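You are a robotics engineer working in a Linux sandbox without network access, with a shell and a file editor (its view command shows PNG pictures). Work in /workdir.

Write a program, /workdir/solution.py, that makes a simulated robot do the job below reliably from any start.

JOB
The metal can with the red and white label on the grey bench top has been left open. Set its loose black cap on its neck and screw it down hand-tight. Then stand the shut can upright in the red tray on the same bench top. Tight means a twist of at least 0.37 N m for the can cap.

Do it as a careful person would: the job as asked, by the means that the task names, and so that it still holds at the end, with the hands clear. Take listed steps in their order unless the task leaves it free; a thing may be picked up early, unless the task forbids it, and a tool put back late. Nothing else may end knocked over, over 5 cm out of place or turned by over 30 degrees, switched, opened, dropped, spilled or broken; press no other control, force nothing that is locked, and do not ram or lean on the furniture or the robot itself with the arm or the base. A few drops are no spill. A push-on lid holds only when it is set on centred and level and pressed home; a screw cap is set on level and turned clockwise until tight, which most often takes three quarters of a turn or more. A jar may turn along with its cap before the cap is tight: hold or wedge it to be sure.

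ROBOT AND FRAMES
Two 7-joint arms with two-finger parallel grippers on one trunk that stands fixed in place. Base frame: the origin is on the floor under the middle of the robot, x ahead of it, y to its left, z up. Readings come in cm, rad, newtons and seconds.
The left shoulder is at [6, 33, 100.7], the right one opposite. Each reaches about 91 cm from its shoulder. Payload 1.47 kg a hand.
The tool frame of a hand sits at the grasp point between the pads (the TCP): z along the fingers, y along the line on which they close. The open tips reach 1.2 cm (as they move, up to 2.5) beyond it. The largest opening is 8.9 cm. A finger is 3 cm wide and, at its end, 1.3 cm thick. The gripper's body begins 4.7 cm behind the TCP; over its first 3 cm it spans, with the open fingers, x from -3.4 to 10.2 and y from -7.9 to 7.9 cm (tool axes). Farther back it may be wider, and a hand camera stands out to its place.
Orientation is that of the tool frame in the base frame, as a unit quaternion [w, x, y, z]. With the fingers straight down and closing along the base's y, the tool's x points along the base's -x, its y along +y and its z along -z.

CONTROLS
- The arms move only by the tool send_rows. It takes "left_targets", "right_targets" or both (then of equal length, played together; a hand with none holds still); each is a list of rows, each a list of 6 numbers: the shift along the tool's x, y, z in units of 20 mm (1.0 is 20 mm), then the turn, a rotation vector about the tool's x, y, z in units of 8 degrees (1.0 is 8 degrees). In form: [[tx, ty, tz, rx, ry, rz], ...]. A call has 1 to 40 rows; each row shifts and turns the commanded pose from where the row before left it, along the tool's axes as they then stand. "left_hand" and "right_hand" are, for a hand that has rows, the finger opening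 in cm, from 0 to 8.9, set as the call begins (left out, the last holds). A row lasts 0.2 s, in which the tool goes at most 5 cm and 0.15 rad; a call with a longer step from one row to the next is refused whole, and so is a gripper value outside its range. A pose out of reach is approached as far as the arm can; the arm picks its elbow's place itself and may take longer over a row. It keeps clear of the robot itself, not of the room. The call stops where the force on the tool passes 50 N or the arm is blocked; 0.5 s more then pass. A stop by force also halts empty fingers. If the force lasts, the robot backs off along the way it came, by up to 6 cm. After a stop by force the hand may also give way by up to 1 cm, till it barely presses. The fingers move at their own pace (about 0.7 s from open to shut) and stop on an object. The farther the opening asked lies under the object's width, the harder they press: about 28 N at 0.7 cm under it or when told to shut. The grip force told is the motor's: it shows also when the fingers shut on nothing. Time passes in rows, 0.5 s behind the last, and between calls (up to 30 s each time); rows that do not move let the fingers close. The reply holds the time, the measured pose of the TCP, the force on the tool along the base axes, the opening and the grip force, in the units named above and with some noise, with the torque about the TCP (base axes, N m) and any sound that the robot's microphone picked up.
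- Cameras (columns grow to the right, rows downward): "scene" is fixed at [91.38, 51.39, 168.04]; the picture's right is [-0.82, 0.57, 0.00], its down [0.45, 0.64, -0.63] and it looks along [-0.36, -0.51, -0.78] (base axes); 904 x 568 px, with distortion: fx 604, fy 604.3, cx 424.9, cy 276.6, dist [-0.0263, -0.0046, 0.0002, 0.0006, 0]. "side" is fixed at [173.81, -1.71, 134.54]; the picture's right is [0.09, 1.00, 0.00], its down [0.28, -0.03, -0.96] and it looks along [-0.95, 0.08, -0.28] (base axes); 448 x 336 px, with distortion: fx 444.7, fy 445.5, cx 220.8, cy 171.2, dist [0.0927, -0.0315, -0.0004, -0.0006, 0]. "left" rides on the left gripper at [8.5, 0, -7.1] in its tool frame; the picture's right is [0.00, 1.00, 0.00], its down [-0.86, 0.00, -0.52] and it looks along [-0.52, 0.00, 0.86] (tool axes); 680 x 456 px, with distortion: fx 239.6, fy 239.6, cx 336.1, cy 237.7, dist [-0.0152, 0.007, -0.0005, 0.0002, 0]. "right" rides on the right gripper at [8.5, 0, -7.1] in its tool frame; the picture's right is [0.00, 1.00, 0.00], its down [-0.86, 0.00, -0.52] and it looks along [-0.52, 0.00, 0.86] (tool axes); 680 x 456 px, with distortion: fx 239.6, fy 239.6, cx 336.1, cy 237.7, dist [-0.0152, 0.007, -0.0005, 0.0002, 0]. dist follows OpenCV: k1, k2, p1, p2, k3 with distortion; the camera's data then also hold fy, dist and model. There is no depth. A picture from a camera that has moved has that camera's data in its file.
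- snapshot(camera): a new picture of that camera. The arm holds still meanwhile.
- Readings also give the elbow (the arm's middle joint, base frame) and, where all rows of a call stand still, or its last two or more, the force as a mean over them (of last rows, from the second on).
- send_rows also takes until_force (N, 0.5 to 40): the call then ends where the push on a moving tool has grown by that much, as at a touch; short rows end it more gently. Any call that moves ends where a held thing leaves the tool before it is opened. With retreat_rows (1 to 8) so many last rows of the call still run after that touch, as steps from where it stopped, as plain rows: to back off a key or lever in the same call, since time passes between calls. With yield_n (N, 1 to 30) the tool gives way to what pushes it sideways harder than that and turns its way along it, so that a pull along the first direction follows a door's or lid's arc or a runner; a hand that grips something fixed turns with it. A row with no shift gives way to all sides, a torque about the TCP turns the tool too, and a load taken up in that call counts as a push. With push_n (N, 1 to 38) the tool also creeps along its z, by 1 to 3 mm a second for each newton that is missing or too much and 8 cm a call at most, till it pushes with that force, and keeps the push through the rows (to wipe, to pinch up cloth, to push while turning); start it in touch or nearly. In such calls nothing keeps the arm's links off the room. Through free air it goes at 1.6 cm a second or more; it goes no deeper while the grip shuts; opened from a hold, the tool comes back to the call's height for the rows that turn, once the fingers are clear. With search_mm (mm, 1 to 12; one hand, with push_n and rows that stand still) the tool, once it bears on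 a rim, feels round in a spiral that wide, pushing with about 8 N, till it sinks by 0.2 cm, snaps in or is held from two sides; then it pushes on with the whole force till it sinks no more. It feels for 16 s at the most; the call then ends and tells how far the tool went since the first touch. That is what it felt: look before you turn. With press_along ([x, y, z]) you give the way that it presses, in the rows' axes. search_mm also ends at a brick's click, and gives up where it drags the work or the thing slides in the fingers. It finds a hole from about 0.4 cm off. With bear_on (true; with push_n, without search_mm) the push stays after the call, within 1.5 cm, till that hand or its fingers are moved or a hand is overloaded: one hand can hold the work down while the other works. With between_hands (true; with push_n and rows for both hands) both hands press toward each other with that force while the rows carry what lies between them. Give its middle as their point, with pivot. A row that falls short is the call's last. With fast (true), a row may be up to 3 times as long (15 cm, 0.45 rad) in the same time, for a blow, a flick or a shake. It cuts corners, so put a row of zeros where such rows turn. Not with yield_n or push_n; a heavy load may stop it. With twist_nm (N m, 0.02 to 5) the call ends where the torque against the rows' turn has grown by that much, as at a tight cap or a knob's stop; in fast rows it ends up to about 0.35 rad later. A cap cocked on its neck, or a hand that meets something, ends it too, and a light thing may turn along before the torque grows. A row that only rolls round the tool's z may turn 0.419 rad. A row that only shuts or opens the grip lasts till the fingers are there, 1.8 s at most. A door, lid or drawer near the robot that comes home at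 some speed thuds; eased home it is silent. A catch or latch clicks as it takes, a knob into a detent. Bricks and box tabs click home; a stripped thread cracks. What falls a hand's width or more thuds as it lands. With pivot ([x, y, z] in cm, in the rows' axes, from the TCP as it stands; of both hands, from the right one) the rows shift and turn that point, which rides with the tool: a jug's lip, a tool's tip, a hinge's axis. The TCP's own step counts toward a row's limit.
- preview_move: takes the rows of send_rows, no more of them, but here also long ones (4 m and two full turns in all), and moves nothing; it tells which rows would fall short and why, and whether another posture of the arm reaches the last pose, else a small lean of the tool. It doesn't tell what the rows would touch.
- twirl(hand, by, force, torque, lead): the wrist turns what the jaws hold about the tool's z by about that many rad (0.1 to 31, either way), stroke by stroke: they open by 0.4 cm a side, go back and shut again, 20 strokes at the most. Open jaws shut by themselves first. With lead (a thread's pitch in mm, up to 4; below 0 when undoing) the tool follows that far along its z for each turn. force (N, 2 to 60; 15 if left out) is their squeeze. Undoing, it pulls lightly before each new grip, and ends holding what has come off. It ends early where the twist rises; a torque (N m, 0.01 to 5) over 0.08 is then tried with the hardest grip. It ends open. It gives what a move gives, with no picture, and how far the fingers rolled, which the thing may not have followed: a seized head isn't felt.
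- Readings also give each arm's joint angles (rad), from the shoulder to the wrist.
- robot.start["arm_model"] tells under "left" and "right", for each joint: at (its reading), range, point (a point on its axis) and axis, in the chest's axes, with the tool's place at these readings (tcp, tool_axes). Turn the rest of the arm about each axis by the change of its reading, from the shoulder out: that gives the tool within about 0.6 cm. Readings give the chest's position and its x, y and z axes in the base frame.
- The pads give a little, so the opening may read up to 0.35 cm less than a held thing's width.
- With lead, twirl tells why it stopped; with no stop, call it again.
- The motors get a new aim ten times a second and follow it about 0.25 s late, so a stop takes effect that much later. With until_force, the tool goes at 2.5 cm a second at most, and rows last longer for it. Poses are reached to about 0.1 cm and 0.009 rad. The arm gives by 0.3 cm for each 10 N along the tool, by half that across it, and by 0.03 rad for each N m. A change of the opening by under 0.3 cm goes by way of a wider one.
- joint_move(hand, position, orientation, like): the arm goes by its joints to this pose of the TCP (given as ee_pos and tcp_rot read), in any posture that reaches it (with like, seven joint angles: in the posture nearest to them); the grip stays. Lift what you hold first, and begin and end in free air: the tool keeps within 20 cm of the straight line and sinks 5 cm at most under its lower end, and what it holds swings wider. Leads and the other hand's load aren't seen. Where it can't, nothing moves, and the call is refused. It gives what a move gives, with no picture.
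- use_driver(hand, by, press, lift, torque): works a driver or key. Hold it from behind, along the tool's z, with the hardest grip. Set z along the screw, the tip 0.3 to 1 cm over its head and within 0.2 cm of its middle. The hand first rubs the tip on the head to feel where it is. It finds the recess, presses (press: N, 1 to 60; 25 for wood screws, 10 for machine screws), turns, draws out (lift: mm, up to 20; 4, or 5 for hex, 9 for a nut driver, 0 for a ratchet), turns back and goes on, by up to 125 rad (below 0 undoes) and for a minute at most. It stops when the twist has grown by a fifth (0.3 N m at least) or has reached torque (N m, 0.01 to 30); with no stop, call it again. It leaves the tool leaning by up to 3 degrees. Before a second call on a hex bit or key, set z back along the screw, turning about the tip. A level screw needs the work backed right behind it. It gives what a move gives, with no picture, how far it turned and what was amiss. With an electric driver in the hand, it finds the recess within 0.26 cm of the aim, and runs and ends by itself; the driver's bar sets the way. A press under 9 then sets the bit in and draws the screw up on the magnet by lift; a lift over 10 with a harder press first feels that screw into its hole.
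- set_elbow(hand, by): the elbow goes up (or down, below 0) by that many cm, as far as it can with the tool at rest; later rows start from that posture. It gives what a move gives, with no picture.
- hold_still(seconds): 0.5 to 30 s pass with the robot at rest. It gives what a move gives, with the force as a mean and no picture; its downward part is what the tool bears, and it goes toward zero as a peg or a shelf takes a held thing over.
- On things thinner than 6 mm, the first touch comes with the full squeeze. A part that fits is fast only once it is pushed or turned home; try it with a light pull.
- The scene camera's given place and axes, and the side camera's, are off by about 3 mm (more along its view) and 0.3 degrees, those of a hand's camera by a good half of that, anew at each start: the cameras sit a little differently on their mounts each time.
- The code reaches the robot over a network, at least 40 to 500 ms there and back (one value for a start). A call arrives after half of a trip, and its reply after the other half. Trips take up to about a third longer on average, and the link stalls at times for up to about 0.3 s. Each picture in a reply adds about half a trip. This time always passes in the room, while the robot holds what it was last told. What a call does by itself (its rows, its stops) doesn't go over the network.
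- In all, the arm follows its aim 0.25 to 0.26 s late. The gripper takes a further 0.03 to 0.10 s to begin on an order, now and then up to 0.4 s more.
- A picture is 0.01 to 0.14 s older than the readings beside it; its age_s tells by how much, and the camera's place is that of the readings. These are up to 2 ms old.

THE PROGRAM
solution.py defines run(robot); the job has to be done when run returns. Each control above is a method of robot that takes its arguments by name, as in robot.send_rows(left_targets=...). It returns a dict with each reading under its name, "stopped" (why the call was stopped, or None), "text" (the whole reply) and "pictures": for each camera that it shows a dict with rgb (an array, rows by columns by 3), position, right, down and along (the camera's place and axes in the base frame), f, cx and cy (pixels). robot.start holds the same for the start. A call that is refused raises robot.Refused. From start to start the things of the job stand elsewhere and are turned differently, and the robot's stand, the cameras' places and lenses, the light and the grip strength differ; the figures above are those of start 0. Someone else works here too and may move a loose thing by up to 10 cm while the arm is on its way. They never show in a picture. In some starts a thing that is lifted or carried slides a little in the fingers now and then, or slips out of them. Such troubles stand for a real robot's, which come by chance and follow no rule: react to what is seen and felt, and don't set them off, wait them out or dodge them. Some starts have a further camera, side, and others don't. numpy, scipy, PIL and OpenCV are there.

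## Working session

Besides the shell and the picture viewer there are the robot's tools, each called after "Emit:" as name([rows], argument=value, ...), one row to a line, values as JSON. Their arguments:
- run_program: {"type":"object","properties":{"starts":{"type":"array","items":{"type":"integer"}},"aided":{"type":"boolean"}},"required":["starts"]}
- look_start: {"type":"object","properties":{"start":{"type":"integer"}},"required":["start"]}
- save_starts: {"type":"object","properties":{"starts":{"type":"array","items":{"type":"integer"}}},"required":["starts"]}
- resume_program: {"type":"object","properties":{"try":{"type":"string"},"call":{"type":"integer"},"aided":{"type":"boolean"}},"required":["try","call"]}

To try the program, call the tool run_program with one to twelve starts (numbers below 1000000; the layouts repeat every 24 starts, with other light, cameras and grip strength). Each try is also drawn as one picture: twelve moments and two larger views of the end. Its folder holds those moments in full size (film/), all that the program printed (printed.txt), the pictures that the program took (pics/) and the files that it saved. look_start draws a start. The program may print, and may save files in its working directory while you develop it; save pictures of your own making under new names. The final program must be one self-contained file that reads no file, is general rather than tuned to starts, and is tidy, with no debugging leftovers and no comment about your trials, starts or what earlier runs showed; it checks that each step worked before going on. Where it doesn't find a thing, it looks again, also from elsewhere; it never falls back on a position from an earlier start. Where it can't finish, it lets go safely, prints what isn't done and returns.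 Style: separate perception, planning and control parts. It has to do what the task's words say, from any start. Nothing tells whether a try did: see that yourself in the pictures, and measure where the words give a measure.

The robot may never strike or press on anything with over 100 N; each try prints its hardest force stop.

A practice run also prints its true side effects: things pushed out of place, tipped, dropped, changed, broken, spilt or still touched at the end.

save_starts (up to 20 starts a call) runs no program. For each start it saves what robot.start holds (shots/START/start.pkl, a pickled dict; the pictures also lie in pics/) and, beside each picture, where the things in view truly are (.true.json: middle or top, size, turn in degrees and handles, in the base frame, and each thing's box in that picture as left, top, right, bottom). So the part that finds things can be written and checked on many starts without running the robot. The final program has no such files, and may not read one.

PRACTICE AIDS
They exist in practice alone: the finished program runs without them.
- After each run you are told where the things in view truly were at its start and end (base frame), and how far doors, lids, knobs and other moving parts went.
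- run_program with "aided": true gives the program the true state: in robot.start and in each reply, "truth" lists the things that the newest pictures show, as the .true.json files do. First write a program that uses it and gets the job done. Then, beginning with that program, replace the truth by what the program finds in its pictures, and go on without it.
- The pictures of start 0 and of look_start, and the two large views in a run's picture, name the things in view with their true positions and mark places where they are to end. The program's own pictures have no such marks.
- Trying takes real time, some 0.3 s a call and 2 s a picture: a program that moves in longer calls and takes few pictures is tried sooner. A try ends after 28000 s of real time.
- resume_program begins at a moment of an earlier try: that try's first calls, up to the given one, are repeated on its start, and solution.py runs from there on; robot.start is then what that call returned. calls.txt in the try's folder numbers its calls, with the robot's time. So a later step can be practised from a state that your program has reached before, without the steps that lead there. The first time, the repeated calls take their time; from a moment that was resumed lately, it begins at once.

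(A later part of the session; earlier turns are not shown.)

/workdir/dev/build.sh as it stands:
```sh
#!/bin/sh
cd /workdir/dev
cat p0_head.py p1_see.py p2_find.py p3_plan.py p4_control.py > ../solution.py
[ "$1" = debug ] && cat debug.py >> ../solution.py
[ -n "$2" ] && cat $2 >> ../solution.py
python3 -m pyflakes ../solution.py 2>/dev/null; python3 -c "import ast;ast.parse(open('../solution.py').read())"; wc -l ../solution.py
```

Emit:
run_program(starts=[48,49,50,51,52,53,54,55,56,57,58,59], aided=true)

```text
start 48: the program ran to its end; ended at 322 s after 152 calls; force stops 0; side effects: none; picture: runs/040_start48/film.png
truly, at the start (base frame, cm): empty cement can middle [78.3, -5.5, 88.4], turned -178.0 degrees; red parts tray middle [73.1, 27.4, 84.2], turned 119.0 degrees
truly, at the end (base frame, cm): empty cement can middle [66.0, -7.0, 88.4], turned -175.0 degrees; red parts tray middle [73.1, 27.4, 84.2], turned 119.0 degrees
truly, parts that move: left out button slides from 0 (shut) to 4 (open) mm: -0 at the start, -0 to -0 on the way, -0 at the end
DROP row 8 of 11 at [ 68.46 -14.94 101.65] -> [68.4, -14.9, 100.0] tilt 0 can [66.0, -7.0, 88.4]
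Setback: fake
Setback: could not find the can, its cap or the tray
Setback: could not find the can, its cap or the tray
Setback: could not find the can, its cap or the tray
Not done: the cap is not screwed tight and the can is not in the tray.

start 49: the program ran to its end; ended at 119 s after 53 calls; force stops 0; side effects: none; picture: runs/040_start49/film.png
truly, at the start (base frame, cm): empty cement can middle [58.4, -11.5, 88.4], turned -2.0 degrees; red parts tray middle [65.3, 37.9, 84.2], turned -22.0 degrees; can cap middle [67.0, -25.0, 80.8], turned -90.0 degrees
truly, at the end (base frame, cm): empty cement can middle [58.4, -11.5, 88.4], turned -2.0 degrees; red parts tray middle [65.3, 37.9, 84.2], turned -22.0 degrees; can cap middle [68.3, -34.6, 80.8], turned 107.0 degrees
truly, parts that move: left out button slides from 0 (shut) to 4 (open) mm: -0 at the start, -0 to -0 on the way, -0 at the end
DROP row 6 of 11 at [ 67.12 -24.81 102.47] -> [68.3, -34.6, 80.8] tilt 180 can [58.4, -11.5, 88.4]

start 50: the program ran to its end; ended at 156 s after 88 calls; force stops 0; side effects: none; picture: runs/040_start50/film.png
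truly, at the start (base frame, cm): empty cement can middle [75.6, -1.4, 88.4], turned -69.0 degrees; red parts tray middle [71.0, 28.3, 84.2], turned -109.0 degrees
truly, at the end (base frame, cm): empty cement can middle [68.1, -11.3, 88.4], turned -70.0 degrees; red parts tray middle [71.0, 28.3, 84.2], turned -109.0 degrees; can cap middle [72.4, -15.5, 80.8], turned 30.0 degrees
truly, parts that move: left out button slides from 0 (shut) to 4 (open) mm: -0 at the start, -0 to -0 on the way, -0 at the end
DROP row 8 of 11 at [ 70.14 -19.37 101.92] -> [72.4, -15.5, 80.8] tilt 180 can [68.1, -11.3, 88.4]

start 51: the program ran to its end; ended at 165 s after 84 calls; force stops 0; side effects: none; picture: runs/040_start51/film.png
truly, at the start (base frame, cm): empty cement can middle [77.1, 9.1, 88.4], turned -177.0 degrees; red parts tray middle [67.7, 29.2, 84.2], turned -89.0 degrees; can cap middle [67.0, -15.0, 80.8], turned -90.0 degrees
truly, at the end (base frame, cm): empty cement can middle [63.2, -0.9, 88.4], turned -177.0 degrees; red parts tray middle [67.7, 29.2, 84.2], turned -89.0 degrees; can cap middle [60.5, -12.8, 80.8], turned -91.0 degrees; left out button middle [88.0, -53.5, 86.2], slid to -0.0 (shut 0.0, open 0.4)
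truly, parts that move: left out button slides from 0 (shut) to 4 (open) mm: -0 at the start, -0 to -0 on the way, -0 at the end
The left hand could not go to rest: it found no way there; nothing moved
DROP row 8 of 11 at [ 65.66  -9.31 101.56] -> [60.5, -12.8, 80.8] tilt 180 can [63.2, -0.9, 88.4]

start 52: the program ran to its end; ended at 267 s after 136 calls; force stops 0; side effects: stock/cap was dropped, not set down; picture: runs/040_start52/film.png
truly, at the start (base frame, cm): empty cement can middle [88.1, -1.5, 88.4], turned -7.0 degrees; red parts tray middle [70.9, 22.6, 84.2], turned -43.0 degrees
truly, at the end (base frame, cm): empty cement can middle [64.7, -2.9, 88.4], turned -7.0 degrees; red parts tray middle [70.9, 22.6, 84.2], turned -43.0 degrees; can cap middle [65.5, -14.5, 80.8], turned 119.0 degrees
truly, parts that move: left out button slides from 0 (shut) to 4 (open) mm: -0 at the start, -0 to -0 on the way, -0 at the end; left in button slides from 0 (shut) to 4 (open) mm: -0 at the start, -0 to -0 on the way, -0 at the end; right out button slides from 0 (shut) to 4 (open) mm: -0 at the start, -0 to -0 on the way, -0 at the end
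DROP row 5 of 10 at [ 69.76 -15.52  99.01] -> [67.3, -21.7, 80.8] tilt 0 can [64.7, -2.9, 88.4]
Setback: fake
DROP row 7 of 12 at [ 66.78 -18.64 102.28] -> [65.5, -14.5, 80.8] tilt 180 can [64.7, -2.9, 88.4]

start 53: the program ran to its end; ended at 335 s after 197 calls; force stops 0; side effects: stock/cap was dropped, not set down; picture: runs/040_start53/film.png
truly, at the start (base frame, cm): empty cement can middle [71.9, 2.2, 88.4], turned 33.0 degrees; red parts tray middle [72.0, 37.5, 84.2], turned 77.0 degrees
truly, at the end (base frame, cm): empty cement can middle [63.4, -2.1, 88.4], turned 33.0 degrees; red parts tray middle [72.0, 37.5, 84.2], turned 77.0 degrees; can cap middle [63.4, -2.1, 96.6], turned -87.0 degrees
truly, parts that move: left out button slides from 0 (shut) to 4 (open) mm: -0 at the start, -0 to -0 on the way, -0 at the end
DROP row 7 of 12 at [ 66.37 -17.31 101.92] -> [66.1, -17.0, 80.8] tilt 0 can [63.3, -2.1, 88.4]
Setback: fake
DROP row 5 of 11 at [ 66.01 -16.79  98.88] -> [65.2, -19.3, 80.8] tilt 0 can [63.4, -2.1, 88.4]
Setback: fake
DROP row 11 of 11 at [ 63.49  -2.07 100.81] -> [63.4, -2.1, 96.6] tilt 0 can [63.4, -2.1, 88.4]

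start 54: the program ran to its end; ended at 334 s after 194 calls; force stops 0; side effects: stock/cap was dropped, not set down; picture: runs/040_start54/film.png
truly, at the start (base frame, cm): empty cement can middle [81.4, -7.7, 88.4], turned 77.0 degrees; red parts tray middle [66.1, 33.0, 84.2], turned 35.0 degrees; can cap middle [67.0, -20.0, 80.8], turned -90.0 degrees
truly, at the end (base frame, cm): empty cement can middle [64.2, -3.1, 88.4], turned 79.0 degrees; red parts tray middle [66.1, 33.0, 84.2], turned 35.0 degrees; can cap middle [71.0, -24.7, 80.8], turned -87.0 degrees
truly, parts that move: left out button slides from 0 (shut) to 4 (open) mm: -0 at the start, -0 to -0 on the way, -0 at the end; left in button slides from 0 (shut) to 4 (open) mm: -0 at the start, -0 to -0 on the way, -0 at the end; right out button slides from 0 (shut) to 4 (open) mm: -0 at the start, -0 to -0 on the way, -0 at the end; right in button slides from 0 (shut) to 4 (open) mm: -0 at the start, -0 to -0 on the way, -0 at the end
DROP row 4 of 11 at [ 67.24 -19.85  95.68] -> [71.3, -25.3, 80.8] tilt 0 can [64.1, -3.1, 88.4]
Setback: fake
DROP row 3 of 13 at [ 71.36 -25.35  92.62] -> [71.4, -25.4, 80.8] tilt 0 can [64.2, -3.1, 88.4]
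Setback: fake
DROP row 4 of 13 at [ 71.49 -25.26  95.53] -> [71.0, -24.7, 80.8] tilt 0 can [64.2, -3.1, 88.4]

start 55: the program ran to its end; ended at 155 s after 82 calls; force stops 0; side effects: none; picture: runs/040_start55/film.png
truly, at the start (base frame, cm): empty cement can middle [73.7, -5.6, 88.4], turned -4.0 degrees; red parts tray middle [71.4, 38.2, 84.2], turned -15.0 degrees
truly, at the end (base frame, cm): empty cement can middle [67.9, -10.9, 88.4], turned -4.0 degrees; red parts tray middle [71.4, 38.2, 84.2], turned -15.0 degrees; can cap middle [74.9, -21.5, 80.8], turned -157.0 degrees
truly, parts that move: left out button slides from 0 (shut) to 4 (open) mm: -0 at the start, -0 to -0 on the way, -0 at the end
DROP row 9 of 11 at [ 69.25 -16.28 101.44] -> [74.9, -21.5, 80.8] tilt 180 can [67.9, -10.9, 88.4]

start 56: the program ran to its end; ended at 167 s after 86 calls; force stops 0; side effects: none; picture: runs/040_start56/film.png
truly, at the start (base frame, cm): empty cement can middle [79.3, -1.1, 88.4], turned 147.0 degrees; red parts tray middle [73.3, 27.8, 84.2], turned 116.0 degrees
truly, at the end (base frame, cm): empty cement can middle [66.0, -7.0, 88.4], turned 149.0 degrees; red parts tray middle [73.3, 27.8, 84.2], turned 116.0 degrees; can cap middle [67.3, -16.0, 82.1], turned -32.0 degrees
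truly, parts that move: left out button slides from 0 (shut) to 4 (open) mm: -0 at the start, -0 to -0 on the way, -0 at the end
DROP row 8 of 10 at [ 68.24 -13.69 101.81] -> [67.3, -16.0, 82.1] tilt 90 can [66.0, -7.0, 88.4]

start 57: the program ran to its end; ended at 153 s after 86 calls; force stops 0; side effects: none; picture: runs/040_start57/film.png
truly, at the start (base frame, cm): empty cement can middle [82.6, -13.9, 88.4], turned 92.0 degrees; red parts tray middle [73.5, 30.3, 84.2], turned -21.0 degrees
truly, at the end (base frame, cm): empty cement can middle [66.2, -6.8, 88.4], turned 92.0 degrees; red parts tray middle [73.5, 30.3, 84.2], turned -21.0 degrees; can cap middle [71.6, -17.8, 80.8], turned 44.0 degrees
truly, parts that move: left out button slides from 0 (shut) to 4 (open) mm: -0 at the start, -0 to -0 on the way, -0 at the end
DROP row 5 of 11 at [ 70.59 -20.2   98.69] -> [71.6, -17.8, 80.8] tilt 180 can [66.2, -6.8, 88.4]

start 58: the program ran to its end; ended at 197 s after 112 calls; force stops 0; side effects: none; picture: runs/040_start58/film.png
truly, at the start (base frame, cm): empty cement can middle [73.4, -10.2, 88.4], turned -84.0 degrees; red parts tray middle [70.0, 6.5, 84.2], turned 8.0 degrees
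truly, at the end (base frame, cm): empty cement can middle [63.3, -15.0, 88.4], turned -84.0 degrees; red parts tray middle [70.0, 6.5, 84.2], turned 8.0 degrees; can cap middle [56.8, -25.7, 80.8], turned -122.0 degrees
truly, parts that move: left out button slides from 0 (shut) to 4 (open) mm: -0 at the start, -0 to -0 on the way, -0 at the end; left in button slides from 0 (shut) to 4 (open) mm: -0 at the start, -0 to -0 on the way, -0 at the end; right out button slides from 0 (shut) to 4 (open) mm: -0 at the start, -0 to -0 on the way, -0 at the end; right in button slides from 0 (shut) to 4 (open) mm: -0 at the start, -0 to -0 on the way, -0 at the end
DROP row 6 of 11 at [ 65.48 -31.16 102.47] -> [56.8, -25.7, 80.8] tilt 180 can [63.3, -15.0, 88.4]

start 59: the program ran to its end; ended at 199 s after 93 calls; force stops 0; side effects: none; picture: runs/040_start59/film.png
truly, at the start (base frame, cm): empty cement can middle [70.3, -10.2, 88.4], turned 180.0 degrees; red parts tray middle [70.4, 23.0, 84.2], turned 70.0 degrees
truly, at the end (base frame, cm): empty cement can middle [67.9, -10.9, 88.4], turned -180.0 degrees; red parts tray middle [70.4, 23.0, 84.2], turned 70.0 degrees; can cap middle [68.6, -37.7, 80.8], turned 72.0 degrees
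truly, parts that move: left out button slides from 0 (shut) to 4 (open) mm: -0 at the start, -0 to -0 on the way, -0 at the end
DROP row 6 of 11 at [ 71.3  -25.17 102.59] -> [68.6, -37.7, 80.8] tilt 180 can [67.9, -10.9, 88.4]
```

```bash
cd /workdir/dev && ./build.sh && cmp ../solution.py final_v2.py && echo same; wc -l ../solution.py; ls; ls ../runs | tail -20
```

```text
1363 ../solution.py
same
1363 ../solution.py
base.py
brief.sh
build.sh
debug.py
dl.py
ds.py
exp1.py
exp10.py
exp11.py
exp12.py
exp13.py
exp14.py
exp15.py
exp16.py
exp17.py
exp18.py
exp19.py
exp2.py
exp3.py
exp4.py
exp5.py
exp6.py
exp7.py
exp8.py
exp9.py
final_v1.py
final_v2.py
fing.py
jumps.py
kin.py
layouts.pkl
load.py
mkways.py
p0_head.py
p1_see.py
p2_find.py
p2_find.v1
p2_find.v2
p2_find.v3
p3_plan.py
p3_plan.v1
p3_plan.v2
p3_plan.v3
p4_control.py
p4_control.v2
p4_control.v3
p4_control.v4
p4_control.v5
prof.py
reach.py
sheet.py
slides.py
slips.py
t1.py
t_cal.py
t_close.py
t_close2.py
t_find.py
t_find2.py
t_held.py
t_held2.py
t_held3.py
t_in.py
t_k.py
t_kin.py
t_kin2.py
t_kin3.py
t_plan.py
t_rand.py
t_side.py
t_side2.py
t_side3.py
t_side4.py
t_survey.py
t_survey2.py
t_tm.py
t_tray.py
t_tray2.py
t_v.py
t_wp.py
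unused.py
v1.py
v10.py
v2.py
v3.py
v4.py
v5.py
v6.py
v7.py
v8.py
v9.py
ways.pkl
039_start424
039_start425
039_start426
039_start427
039_start428
039_start429
039_start430
039_start431
040_start48
040_start49
040_start50
040_start51
040_start52
040_start53
040_start54
040_start55
040_start56
040_start57
040_start58
040_start59
```

```bash
cd /workdir && sed -n 1,480p solution.py
```

```text
"""Screw the loose cap onto the can, then stand the can in the red tray.

The left hand holds the can on the bench, where the right hand can reach its neck from straight
above; the right hand sets the cap on and screws it tight; the left hand then carries the can to
the tray. The scene is surveyed anew between the steps, and the next step follows from what is seen.

Lengths are in cm, in the base frame; angles are in degrees.
"""
from contextlib import suppress
from dataclasses import dataclass, replace
from itertools import product

import cv2
import numpy as np
from scipy import ndimage
from scipy.spatial.transform import Rotation

# ----------------------------------------------------------------------------- things and robot

CAN_RADIUS, CAN_HEIGHT, SHUT_HEIGHT = 4.0, 16.8, 17.2
COLLAR_RADIUS, NECK_RADIUS, MOUTH_RADIUS = 2.15, 1.83, 1.6
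CAP_RADIUS, CAP_HEIGHT = 2.1, 1.6
# Profiles of the round things: the radius and the height of each edge.
BODY_PROFILE = [(CAN_RADIUS, 0.6), (CAN_RADIUS, 11.6), (NECK_RADIUS, 15.0)]
NECK_PROFILE = [(NECK_RADIUS, 15.2), (NECK_RADIUS, CAN_HEIGHT)]
CAP_PROFILE = [(2.06, 0.0), (2.06, 1.4), (1.9, CAP_HEIGHT)]
SHUT_TOP_PROFILE = [(COLLAR_RADIUS, 14.95), (2.06, SHUT_HEIGHT - 0.2), (1.9, SHUT_HEIGHT)]
TRAY_HALF, TRAY_FOOT_HALF, TRAY_HEIGHT, TRAY_FLOOR = (12.0, 8.0), (11.3, 7.3), 8.5, 0.4

USUAL_BENCH_HEIGHT = 80.0                     # first guess; the height is then measured
BENCH_AREA = ((42.0, 104.0), (-62.0, 72.0))   # x and y ranges searched for things

OPEN, HALF_OPEN = 8.9, 6.2          # finger openings
TIP_REACH, HALF_OPEN_TIP_REACH = 2.35, 2.07   # beyond the TCP: shut on the cap, and half open
PAD_HALF_WIDTH = 1.5
CLEARANCE = 1.3                     # kept under a thing that is carried
TIGHT_TORQUE, AIMED_TORQUE = 0.37, 0.6  # N m

UP = np.array([0.0, 0.0, 1.0])


def unit(heading):
    """The level unit vector with this heading."""
    angle = np.radians(heading)
    return np.stack([np.cos(angle), np.sin(angle), 0.0 * angle], -1)


def heading_of(vector):
    return np.degrees(np.arctan2(vector[1], vector[0]))


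def apart(a, b):
    """Distance between two places, seen from above."""
    return float(np.hypot(a[0] - b[0], a[1] - b[1]))


# ----------------------------------------------------------------------------------- perception

class View:
    """A picture with the place and the lens of its camera."""

    def __init__(self, picture, position=None, axes=None):
        self.rgb = np.ascontiguousarray(picture["rgb"])
        self.position = np.asarray(picture["position"] if position is None else position, float)
        self.axes = np.array([picture[k] for k in ("right", "down", "along")] if axes is None else axes)
        self.focal = np.array([picture["f"], picture.get("fy", picture["f"])], float)
        self.centre = np.array([picture["cx"], picture["cy"]], float)
        self.distortion = np.asarray(picture.get("dist", np.zeros(5)), float)
        colour = self.rgb.astype(np.float32)
        self.grey = cv2.GaussianBlur(colour, (0, 0), 0.6).max(2)   # red counts as bright
        self.shade = np.log(self.grey + 25.0)
        red = colour[..., 0]
        self.redness = cv2.GaussianBlur((red - colour[..., 1:].max(2)) / (red + 10.0), (0, 0), 0.8)

    def project(self, points):
        local = (np.asarray(points, float) - self.position) @ self.axes.T
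        depth = np.maximum(local[..., 2], 1e-3)
        x, y = np.clip(local[..., 0] / depth, -2, 2), np.clip(local[..., 1] / depth, -2, 2)
        k1, k2, p1, p2, k3 = self.distortion
        r2 = x * x + y * y
        near = np.minimum(r2, 3.2)
        gain = 1 + near * (k1 + near * (k2 + near * k3))
        u = x * gain + 2 * p1 * x * y + p2 * (r2 + 2 * x * x)
        v = y * gain + 2 * p2 * x * y + p1 * (r2 + 2 * y * y)
        return np.stack([u, v], -1) * self.focal + self.centre

    def shows(self, pixels, margin=2):
        height, width = self.grey.shape
        return ((pixels >= margin) & (pixels <= [width - 1 - margin, height - 1 - margin])).all(-1)

    @staticmethod
    def sample(image, pixels):
        pixels = pixels.astype(np.float32)
        return cv2.remap(image, pixels[..., 0], pixels[..., 1], cv2.INTER_LINEAR,
                         borderMode=cv2.BORDER_REPLICATE)


@dataclass
class Outline:
    """Points on an edge of a model, with directions along it and out of the thing."""
    points: np.ndarray
    along: np.ndarray
    outward: np.ndarray
    contrast: int = 1        # 1: brighter outside, -1: darker outside, 0: either
    image: str = "shade"
    least_step: float = 0.02  # change per pixel that counts as an edge


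def find_edge_points(view, outline, reach):
    """For each outline point: the nearby edge's pixel, the normal there, and if there is one."""
    pixels = view.project(outline.points)
    tangent = view.project(outline.points + 0.02 * outline.along) - pixels
    normal = np.stack([tangent[:, 1], -tangent[:, 0]], -1)
    normal /= np.linalg.norm(normal, axis=1, keepdims=True) + 1e-9
    outward = view.project(outline.points + 0.02 * outline.outward) - pixels
    normal *= np.where((outward * normal).sum(1) < 0, -1, 1)[:, None]
    offsets = np.arange(-reach - 1, reach + 1.01, 0.5)
    lines = pixels[:, None] + offsets[:, None] * normal[:, None]
    profile = view.sample(getattr(view, outline.image), lines)
    slope = (profile[:, 2:] - profile[:, :-2])
    slope = slope * outline.contrast if outline.contrast else np.abs(slope)
    offsets = offsets[2:-2]
    before, here, after = slope[:, :-2], slope[:, 1:-1], slope[:, 2:]
    peaks = np.where((here >= before) & (here > after), here, 0.0)
    best = (peaks * (1 - 0.5 * (offsets / reach) ** 2)).argmax(1)
    row = np.arange(len(pixels))
    a, b, c = before[row, best], here[row, best], after[row, best]
    shift = offsets[best] + 0.25 * np.clip((c - a) / np.maximum(2 * b - a - c, 1e-6), -1, 1)
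    found = (peaks[row, best] > outline.least_step) & view.shows(pixels)
    return pixels + shift[:, None] * normal, normal, found


def fit_outlines(views, model, guess, spread, reaches=(5, 3, 2, 2), tolerance=1.0):
    """Fits the parameters of model(parameters, view) -> outlines to the edges in the views.

    spread tells how far each parameter may be from its guess. Returns the parameters and, for
    each view and outline, the share of the outline that lies on an edge.
    """
    guess = np.asarray(guess, float)
    parameters = guess.copy()

    def misses(values, edges):
        return [[((view.project(outline.points) - pixels) * normal).sum(1)
                 for outline, (pixels, normal, _) in zip(model(values, view), found)]
                for view, found in zip(views, edges)]

    for reach in reaches:
        edges = [[find_edge_points(view, outline, reach) for outline in model(parameters, view)]
                 for view in views]
        valid = np.concatenate([found for row in edges for _, _, found in row])

        def flat(values):
            return np.concatenate([miss for row in misses(values, edges) for miss in row])[valid]

        miss = flat(parameters)
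        jacobian = np.stack([(flat(parameters + step) - miss) / 0.01
                             for step in 0.01 * np.eye(len(guess))], -1)
        prior = np.diag(1.0 / np.asarray(spread, float) ** 2)
        change = np.zeros(len(guess))
        for scale in np.geomspace(reach, 0.25 * reach, 6):
            weighted = jacobian.T / (1 + ((miss + jacobian @ change) / scale) ** 2) ** 2
            change = -np.linalg.solve(weighted @ jacobian + prior,
                                      weighted @ miss + prior @ (parameters - guess))
        parameters = parameters + change
    support = []
    for view, view_misses, view_edges in zip(views, misses(parameters, edges), edges):
        distance = np.linalg.norm(model(parameters, view)[0].points.mean(0) - view.position)
        slack = max(tolerance, 0.12 * view.focal[0] / distance)
        support.append([np.mean(found & (np.abs(miss) < slack))
                        for miss, (_, _, found) in zip(view_misses, view_edges)])
    return parameters, np.array(support)


def segment(a, b, outward, count=12, **looks):
    a, b = np.asarray(a, float), np.asarray(b, float)
    along = np.tile((b - a) / np.linalg.norm(b - a), (count, 1))
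    return Outline(np.linspace(a, b, count), along, np.tile(outward, (count, 1)), **looks)


def arc(centre, radius, headings, **looks):
    return Outline(centre + radius * unit(headings), unit(headings + 90), unit(headings), **looks)


def ring(centre, radius, height):
    return centre + radius * unit(np.arange(0, 360, 10.0)) + height * UP


def silhouette(view, corners, count=60, **looks):
    """The outline of the convex body that these points span."""
    pixels = view.project(corners)
    order = cv2.convexHull(pixels.astype(np.float32), returnPoints=False).ravel()
    order = np.append(order, order[0])
    way = np.append(0, np.cumsum(np.linalg.norm(np.diff(pixels[order], axis=0), axis=1)))
    stops = (np.arange(count) + 0.5) / count * way[-1]
    points = np.stack([np.interp(stops, way, corners[order, i]) for i in range(3)], -1)
    side = np.clip(np.searchsorted(way, stops), 1, len(order) - 1)
    along = corners[order[side]] - corners[order[side - 1]]
    along /= np.linalg.norm(along, axis=1, keepdims=True) + 1e-9
    return Outline(points, along, points - corners.mean(0), **looks)


def fit_body(views, outlines_at, guess, spread, reaches=(3, 2, 2)):
    """Fits a body's place; outlines_at(place, view) gives its outlines. Returns place, support."""
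    place = np.asarray(guess, float)
    for reach in reaches:
        drawn = {view: outlines_at(place, view) for view in views}

        def shifted(values, view):
            return [replace(o, points=o.points + (values - place)) for o in drawn[view]]

        place, support = fit_outlines(views, shifted, place, spread, (reach,))
    return place, support


def camera_mount(picture, hand_position, hand_rotation):
    """A hand camera's place and axes in the tool frame, set right by where it sees the open fingers."""
    finger_edges = [((0.99, 4.5, 1.11), (-1.21, 4.5, 1.11), (0, 0, 1)),
                    ((-1.53, 4.5, 0.64), (-1.55, 4.5, -1.86), (-1, 0, 0)),
                    ((1.39, 5.28, 0.94), (1.39, 5.28, -0.26), (0, 1, 0)),
                    ((1.39, 4.85, 1.15), (1.39, 5.2, 1.15), (0, 0, 1)),
                    ((1.39, 5.37, -0.86), (1.39, 5.38, -2.56), (0, 1, 0))]
    view = View(picture)
    view.position = (view.position - hand_position) @ hand_rotation
    view.axes = view.axes @ hand_rotation

    def fingers(offset, _):
        return [segment(a * side - offset, b * side - offset, outward * side, least_step=0.05)
                for side in np.array([[1, 1, 1], [1, -1, 1]]) for a, b, outward in finger_edges]

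    offset, support = fit_outlines([view], fingers, np.zeros(3), [0.3] * 3, (12, 6, 3, 3))
    return view.position + offset * (support.mean() > 0.7), view.axes


class Map:
    """A level grid onto which pictures are drawn as if seen from straight above."""

    def __init__(self, step, near=None, radius=5.0):
        area = BENCH_AREA if near is None else [(c - radius, c + radius) for c in near[:2]]
        self.step = step
        self.x, self.y = np.meshgrid(*[np.arange(*span, step) for span in area], indexing="ij")

    def draw(self, view, image, height):
        """The image as it falls on the plane at that height, and where the view covers it."""
        pixels = view.project(np.stack([self.x, self.y, np.full_like(self.x, height)], -1))
        return view.sample(image, pixels), view.shows(pixels)

    def kernel_axes(self, radius):
        cells = int(radius / self.step) + 1
        return np.mgrid[-cells:cells + 1, -cells:cells + 1] * self.step

    def peaks(self, score, count, height):
        tops = np.flatnonzero((score == ndimage.maximum_filter(score, int(2 / self.step) + 1))
                              & (score > 0))
        tops = tops[np.argsort(-score.flat[tops])[:count]]
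        return [np.array([self.x.flat[i], self.y.flat[i], height]) for i in tops]


def dark_discs(view, radius, height, near, count=6):
    """Likely middles of a level disc of that radius and height that is darker than its border."""
    grid = Map(0.12, near)
    shade, shown = grid.draw(view, view.shade, height)
    slope_x, slope_y = np.gradient(shade, grid.step)
    weight = shown / (np.hypot(slope_x, slope_y) + 0.3).astype(np.float32)
    x, y = grid.kernel_axes(radius + 0.5)
    distance = np.hypot(x, y) + 1e-9
    border = np.exp(-((distance - radius + 0.05) / 0.1) ** 2)
    border /= border.sum() * distance
    match = cv2.filter2D(slope_x * weight, -1, border * x) + cv2.filter2D(slope_y * weight, -1, border * y)
    return grid.peaks(match, count, height)


def turned_body(foot, profile):
    return np.vstack([ring(foot, radius, height) for radius, height in profile])


def covered(view, corners, points):
    """Which of the points lie, in the picture, within the outline of a convex body."""
    hull = cv2.convexHull(view.project(corners).astype(np.float32))
    return np.array([cv2.pointPolygonTest(hull, tuple(pixel), True) > -1 for pixel in view.project(points)])


def near_side(view, centre, spread=50):
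    return heading_of(view.position - centre) + np.linspace(-spread, spread, 21)


def can_body_outline(foot, view, top):
    """The outline of the can's body, as far as its top, given by a profile, doesn't hide it."""
    body = silhouette(view, turned_body(foot, BODY_PROFILE), contrast=0, least_step=0.015)
    free = ~covered(view, turned_body(foot, top), body.points)
    return replace(body, points=body.points[free], along=body.along[free], outward=body.outward[free])


def cap_outlines(foot, view):
    return [silhouette(view, turned_body(foot, CAP_PROFILE), least_step=0.06)]


def open_can_outlines(foot, view):
    top, all_round = foot + CAN_HEIGHT * UP, np.arange(0, 360, 6.0)
    return [arc(top, MOUTH_RADIUS, all_round, least_step=0.03),
            arc(top, NECK_RADIUS + 0.04, all_round, contrast=-1),
            can_body_outline(foot, view, NECK_PROFILE)]


def open_can_side_outlines(foot, view):
    neck = silhouette(view, turned_body(foot, NECK_PROFILE), 40, contrast=0)
    upper = neck.points[:, 2] > foot[2] + NECK_PROFILE[0][1] + 0.05
    return [replace(neck, points=neck.points[upper], along=neck.along[upper], outward=neck.outward[upper]),
            can_body_outline(foot, view, NECK_PROFILE)]


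def shut_can_outlines(foot, view):
    return [silhouette(view, turned_body(foot, SHUT_TOP_PROFILE), least_step=0.04),
            can_body_outline(foot, view, SHUT_TOP_PROFILE)]


def brightness(view, points):
    return float(np.median(view.sample(view.grey, view.project(points)[None])))


def wall_brightness(view, foot, radius, height):
    return brightness(view, foot + radius * unit(near_side(view, foot)) + height * UP)


def neck_brightness(view, foot):
    """How bright the can is where the cap goes, relative to its shoulder; None from straight above."""
    if apart(view.position, foot) < 0.4 * (view.position[2] - foot[2] - CAN_HEIGHT):
        return None
    return wall_brightness(view, foot, 1.95, 16.1) / wall_brightness(view, foot, 3.0, 13.4)


def has_dark_mouth(view, foot):
    middle, rim = (brightness(view, ring(foot, radius, CAN_HEIGHT)) for radius in (0.7, 1.72))
    return middle < 0.8 * rim


def looks_black(view, foot):
    inside = min(wall_brightness(view, foot, CAP_RADIUS, 0.7), brightness(view, ring(foot, 1, CAP_HEIGHT)))
    return inside < 0.6 * brightness(view, ring(foot, CAP_RADIUS + 2.5, 0))


def looks_open(view, foot):
    return has_dark_mouth(view, foot) and (neck_brightness(view, foot) or 1) > 0.4


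def looks_shut(view, foot):
    neck = neck_brightness(view, foot)
    return not has_dark_mouth(view, foot) if neck is None else neck < 0.45


@dataclass
class Looks:
    """How a thing is recognised: by a dark disc near its top, its outlines and its shades."""
    disc_radius: float
    disc_height: float
    outlines: object
    shades: object
    least_support: float


LOOSE_CAP = Looks(CAP_RADIUS, 1.0, cap_outlines, looks_black, 0.65)
OPEN_CAN = Looks(MOUTH_RADIUS, CAN_HEIGHT, open_can_outlines, looks_open, 0.5)
SHUT_CAN = Looks(CAP_RADIUS + 0.1, 16.2, shut_can_outlines, looks_shut, 0.55)


def sighting(view, looks, guess, height_spread):
    """The place close to the guess at which one view shows the thing, with its support; or None."""
    top = guess + looks.disc_height * UP
    if not view.shows(view.project(top)):
        return None
    reach = max(4, round(0.6 * view.focal[0] / np.linalg.norm(top - view.position)))
    foot, support = fit_body([view], looks.outlines, guess, [1, 1, height_spread], (reach, 3, 2))
    if support.mean() > looks.least_support and looks.shades(view, foot):
        return foot, support.mean()
    return None


def find_thing(views, looks, floor, near=None, height_spread=0.01):
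    """The middle of the thing's foot, which stands at the height floor, or None.

    Where there is more than one view, what one of them suggests has to show in another as well.
    """
    def sightings(pairs):
        return [(view, *seen) for view, guess in pairs
                if (seen := sighting(view, looks, guess, height_spread))]

    def guesses(view):
        discs = dark_discs(view, looks.disc_radius, floor + looks.disc_height, near)
        return [np.append(place[:2], floor) for place in discs + ([] if near is None else [near])]

    clues = sightings((view, guess) for view in views for guess in guesses(view))
    groups = [[(own, foot, support)] + sightings((view, foot) for view in views if view is not own)
              for own, foot, support in clues]
    groups = [group for group in groups if len(group) >= min(2, len(views))]
    best = max(groups, key=lambda group: sum(support for _, _, support in group), default=None)
    return best and np.append(np.mean([foot[:2] for _, foot, _ in best], axis=0), floor)


def refine_can_from_side(view, guess, shut):
    """The can's place as seen from beside it, or None if it isn't near the guess."""
    foot, support = fit_body([view], shut_can_outlines if shut else open_can_side_outlines, guess,
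                             [0.3, 0.3, 0.05], (8, 5, 3, 2))
    return np.append(foot[:2], guess[2]) if support.mean() > 0.6 else None


def cap_foot_height(view, expected):
    """The height of the foot of a cap between upright fingers, told by its far top edge, or None."""
    radius, height = CAP_PROFILE[-1]
    far_side = heading_of(expected - view.position) + np.arange(-48, 49, 4.0)

    def outlines(rise, _):
        return [arc(expected + (height + rise[0]) * UP, radius, far_side, least_step=0.04)]

    rise, support = fit_outlines([view], outlines, [0.0], [1.0], (24, 12, 6, 3))
    return expected[2] + rise[0] if support.min() > 0.6 else None


def shut_can_hangs_low(view, expected):
    """Tells, by the size of its cap, if the can in the hand is lower than its expected place."""
    def top_outline(foot, _):
        return shut_can_outlines(foot, view)[:1]

    fits = [fit_body([view], top_outline, expected - sink * UP, [0.5] * 3, (20, 10, 5, 3))
            for sink in np.arange(0.0, 8.0, 1.5)]
    foot, support = max(fits, key=lambda fit: fit[1].mean())
    return support.mean() < 0.45 or foot[2] < expected[2] - 1.5


@dataclass
class Tray:
    centre: np.ndarray   # the middle of its foot
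    heading: float       # of its long side

    @property
    def floor_centre(self):
        return self.centre + TRAY_FLOOR * UP

    def contains(self, place):
        offset = np.array([unit(self.heading), unit(self.heading + 90)]) @ (place - self.centre)
        return bool((np.abs(offset) < np.subtract(TRAY_FOOT_HALF, 1.0)).all())

    def corners(self):
        along, across = unit(self.heading), unit(self.heading + 90)
        corners = []
        for (length, width), height in ((TRAY_FOOT_HALF, 0.0), (TRAY_HALF, TRAY_HEIGHT)):
            corners += [self.centre + i * (length - a) * along + j * (width - b) * across + height * UP
                        for i in (-1, 1) for j in (-1, 1) for a, b in ((0, 0.7), (0.7, 0))]
        return np.array(corners)


def red_patches(views, bench):
    """The trays that would cover the most red, one for each quarter of the headings."""
    grid = Map(0.5)
    red = seen = 0.0
    for view in views:
        redness, shown = grid.draw(view, view.redness, bench + TRAY_HEIGHT)
        red, seen = red + shown * np.clip((redness - 0.3) / 0.25, 0, 1), seen + shown
    red = (red / np.maximum(seen, 1)).astype(np.float32)
    x, y = grid.kernel_axes(18)

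    def match(heading):
        c, s, _ = unit(heading)
        beyond = np.maximum(np.abs(c * x + s * y) - TRAY_HALF[0], np.abs(c * y - s * x) - TRAY_HALF[1])
        inside, around = beyond < 0, (beyond >= 0) & (beyond < 2)
        return cv2.filter2D(red, -1, inside / inside.sum() - 0.3 * around / around.sum(),
                            borderType=cv2.BORDER_CONSTANT)

    for first in range(0, 180, 45):
        scores = {heading: match(heading) for heading in range(first, first + 45, 5)}
        heading = max(scores, key=lambda key: scores[key].max())
        if scores[heading].max() > 0.3:
            yield Tray(grid.peaks(scores[heading], 1, bench)[0], heading)


def find_tray(views, bench, height_spread=0.05):
    def outlines(values, view):
        corners = Tray(values[:3], values[3]).corners()
        return [silhouette(view, corners, 100, contrast=-1, image="redness", least_step=0.08)]

    fits = [fit_outlines(views, outlines, [*guess.centre, guess.heading], [2, 2, height_spread, 10],
                         (20, 12, 6, 4), tolerance=2.0) for guess in red_patches(views, bench)]
```

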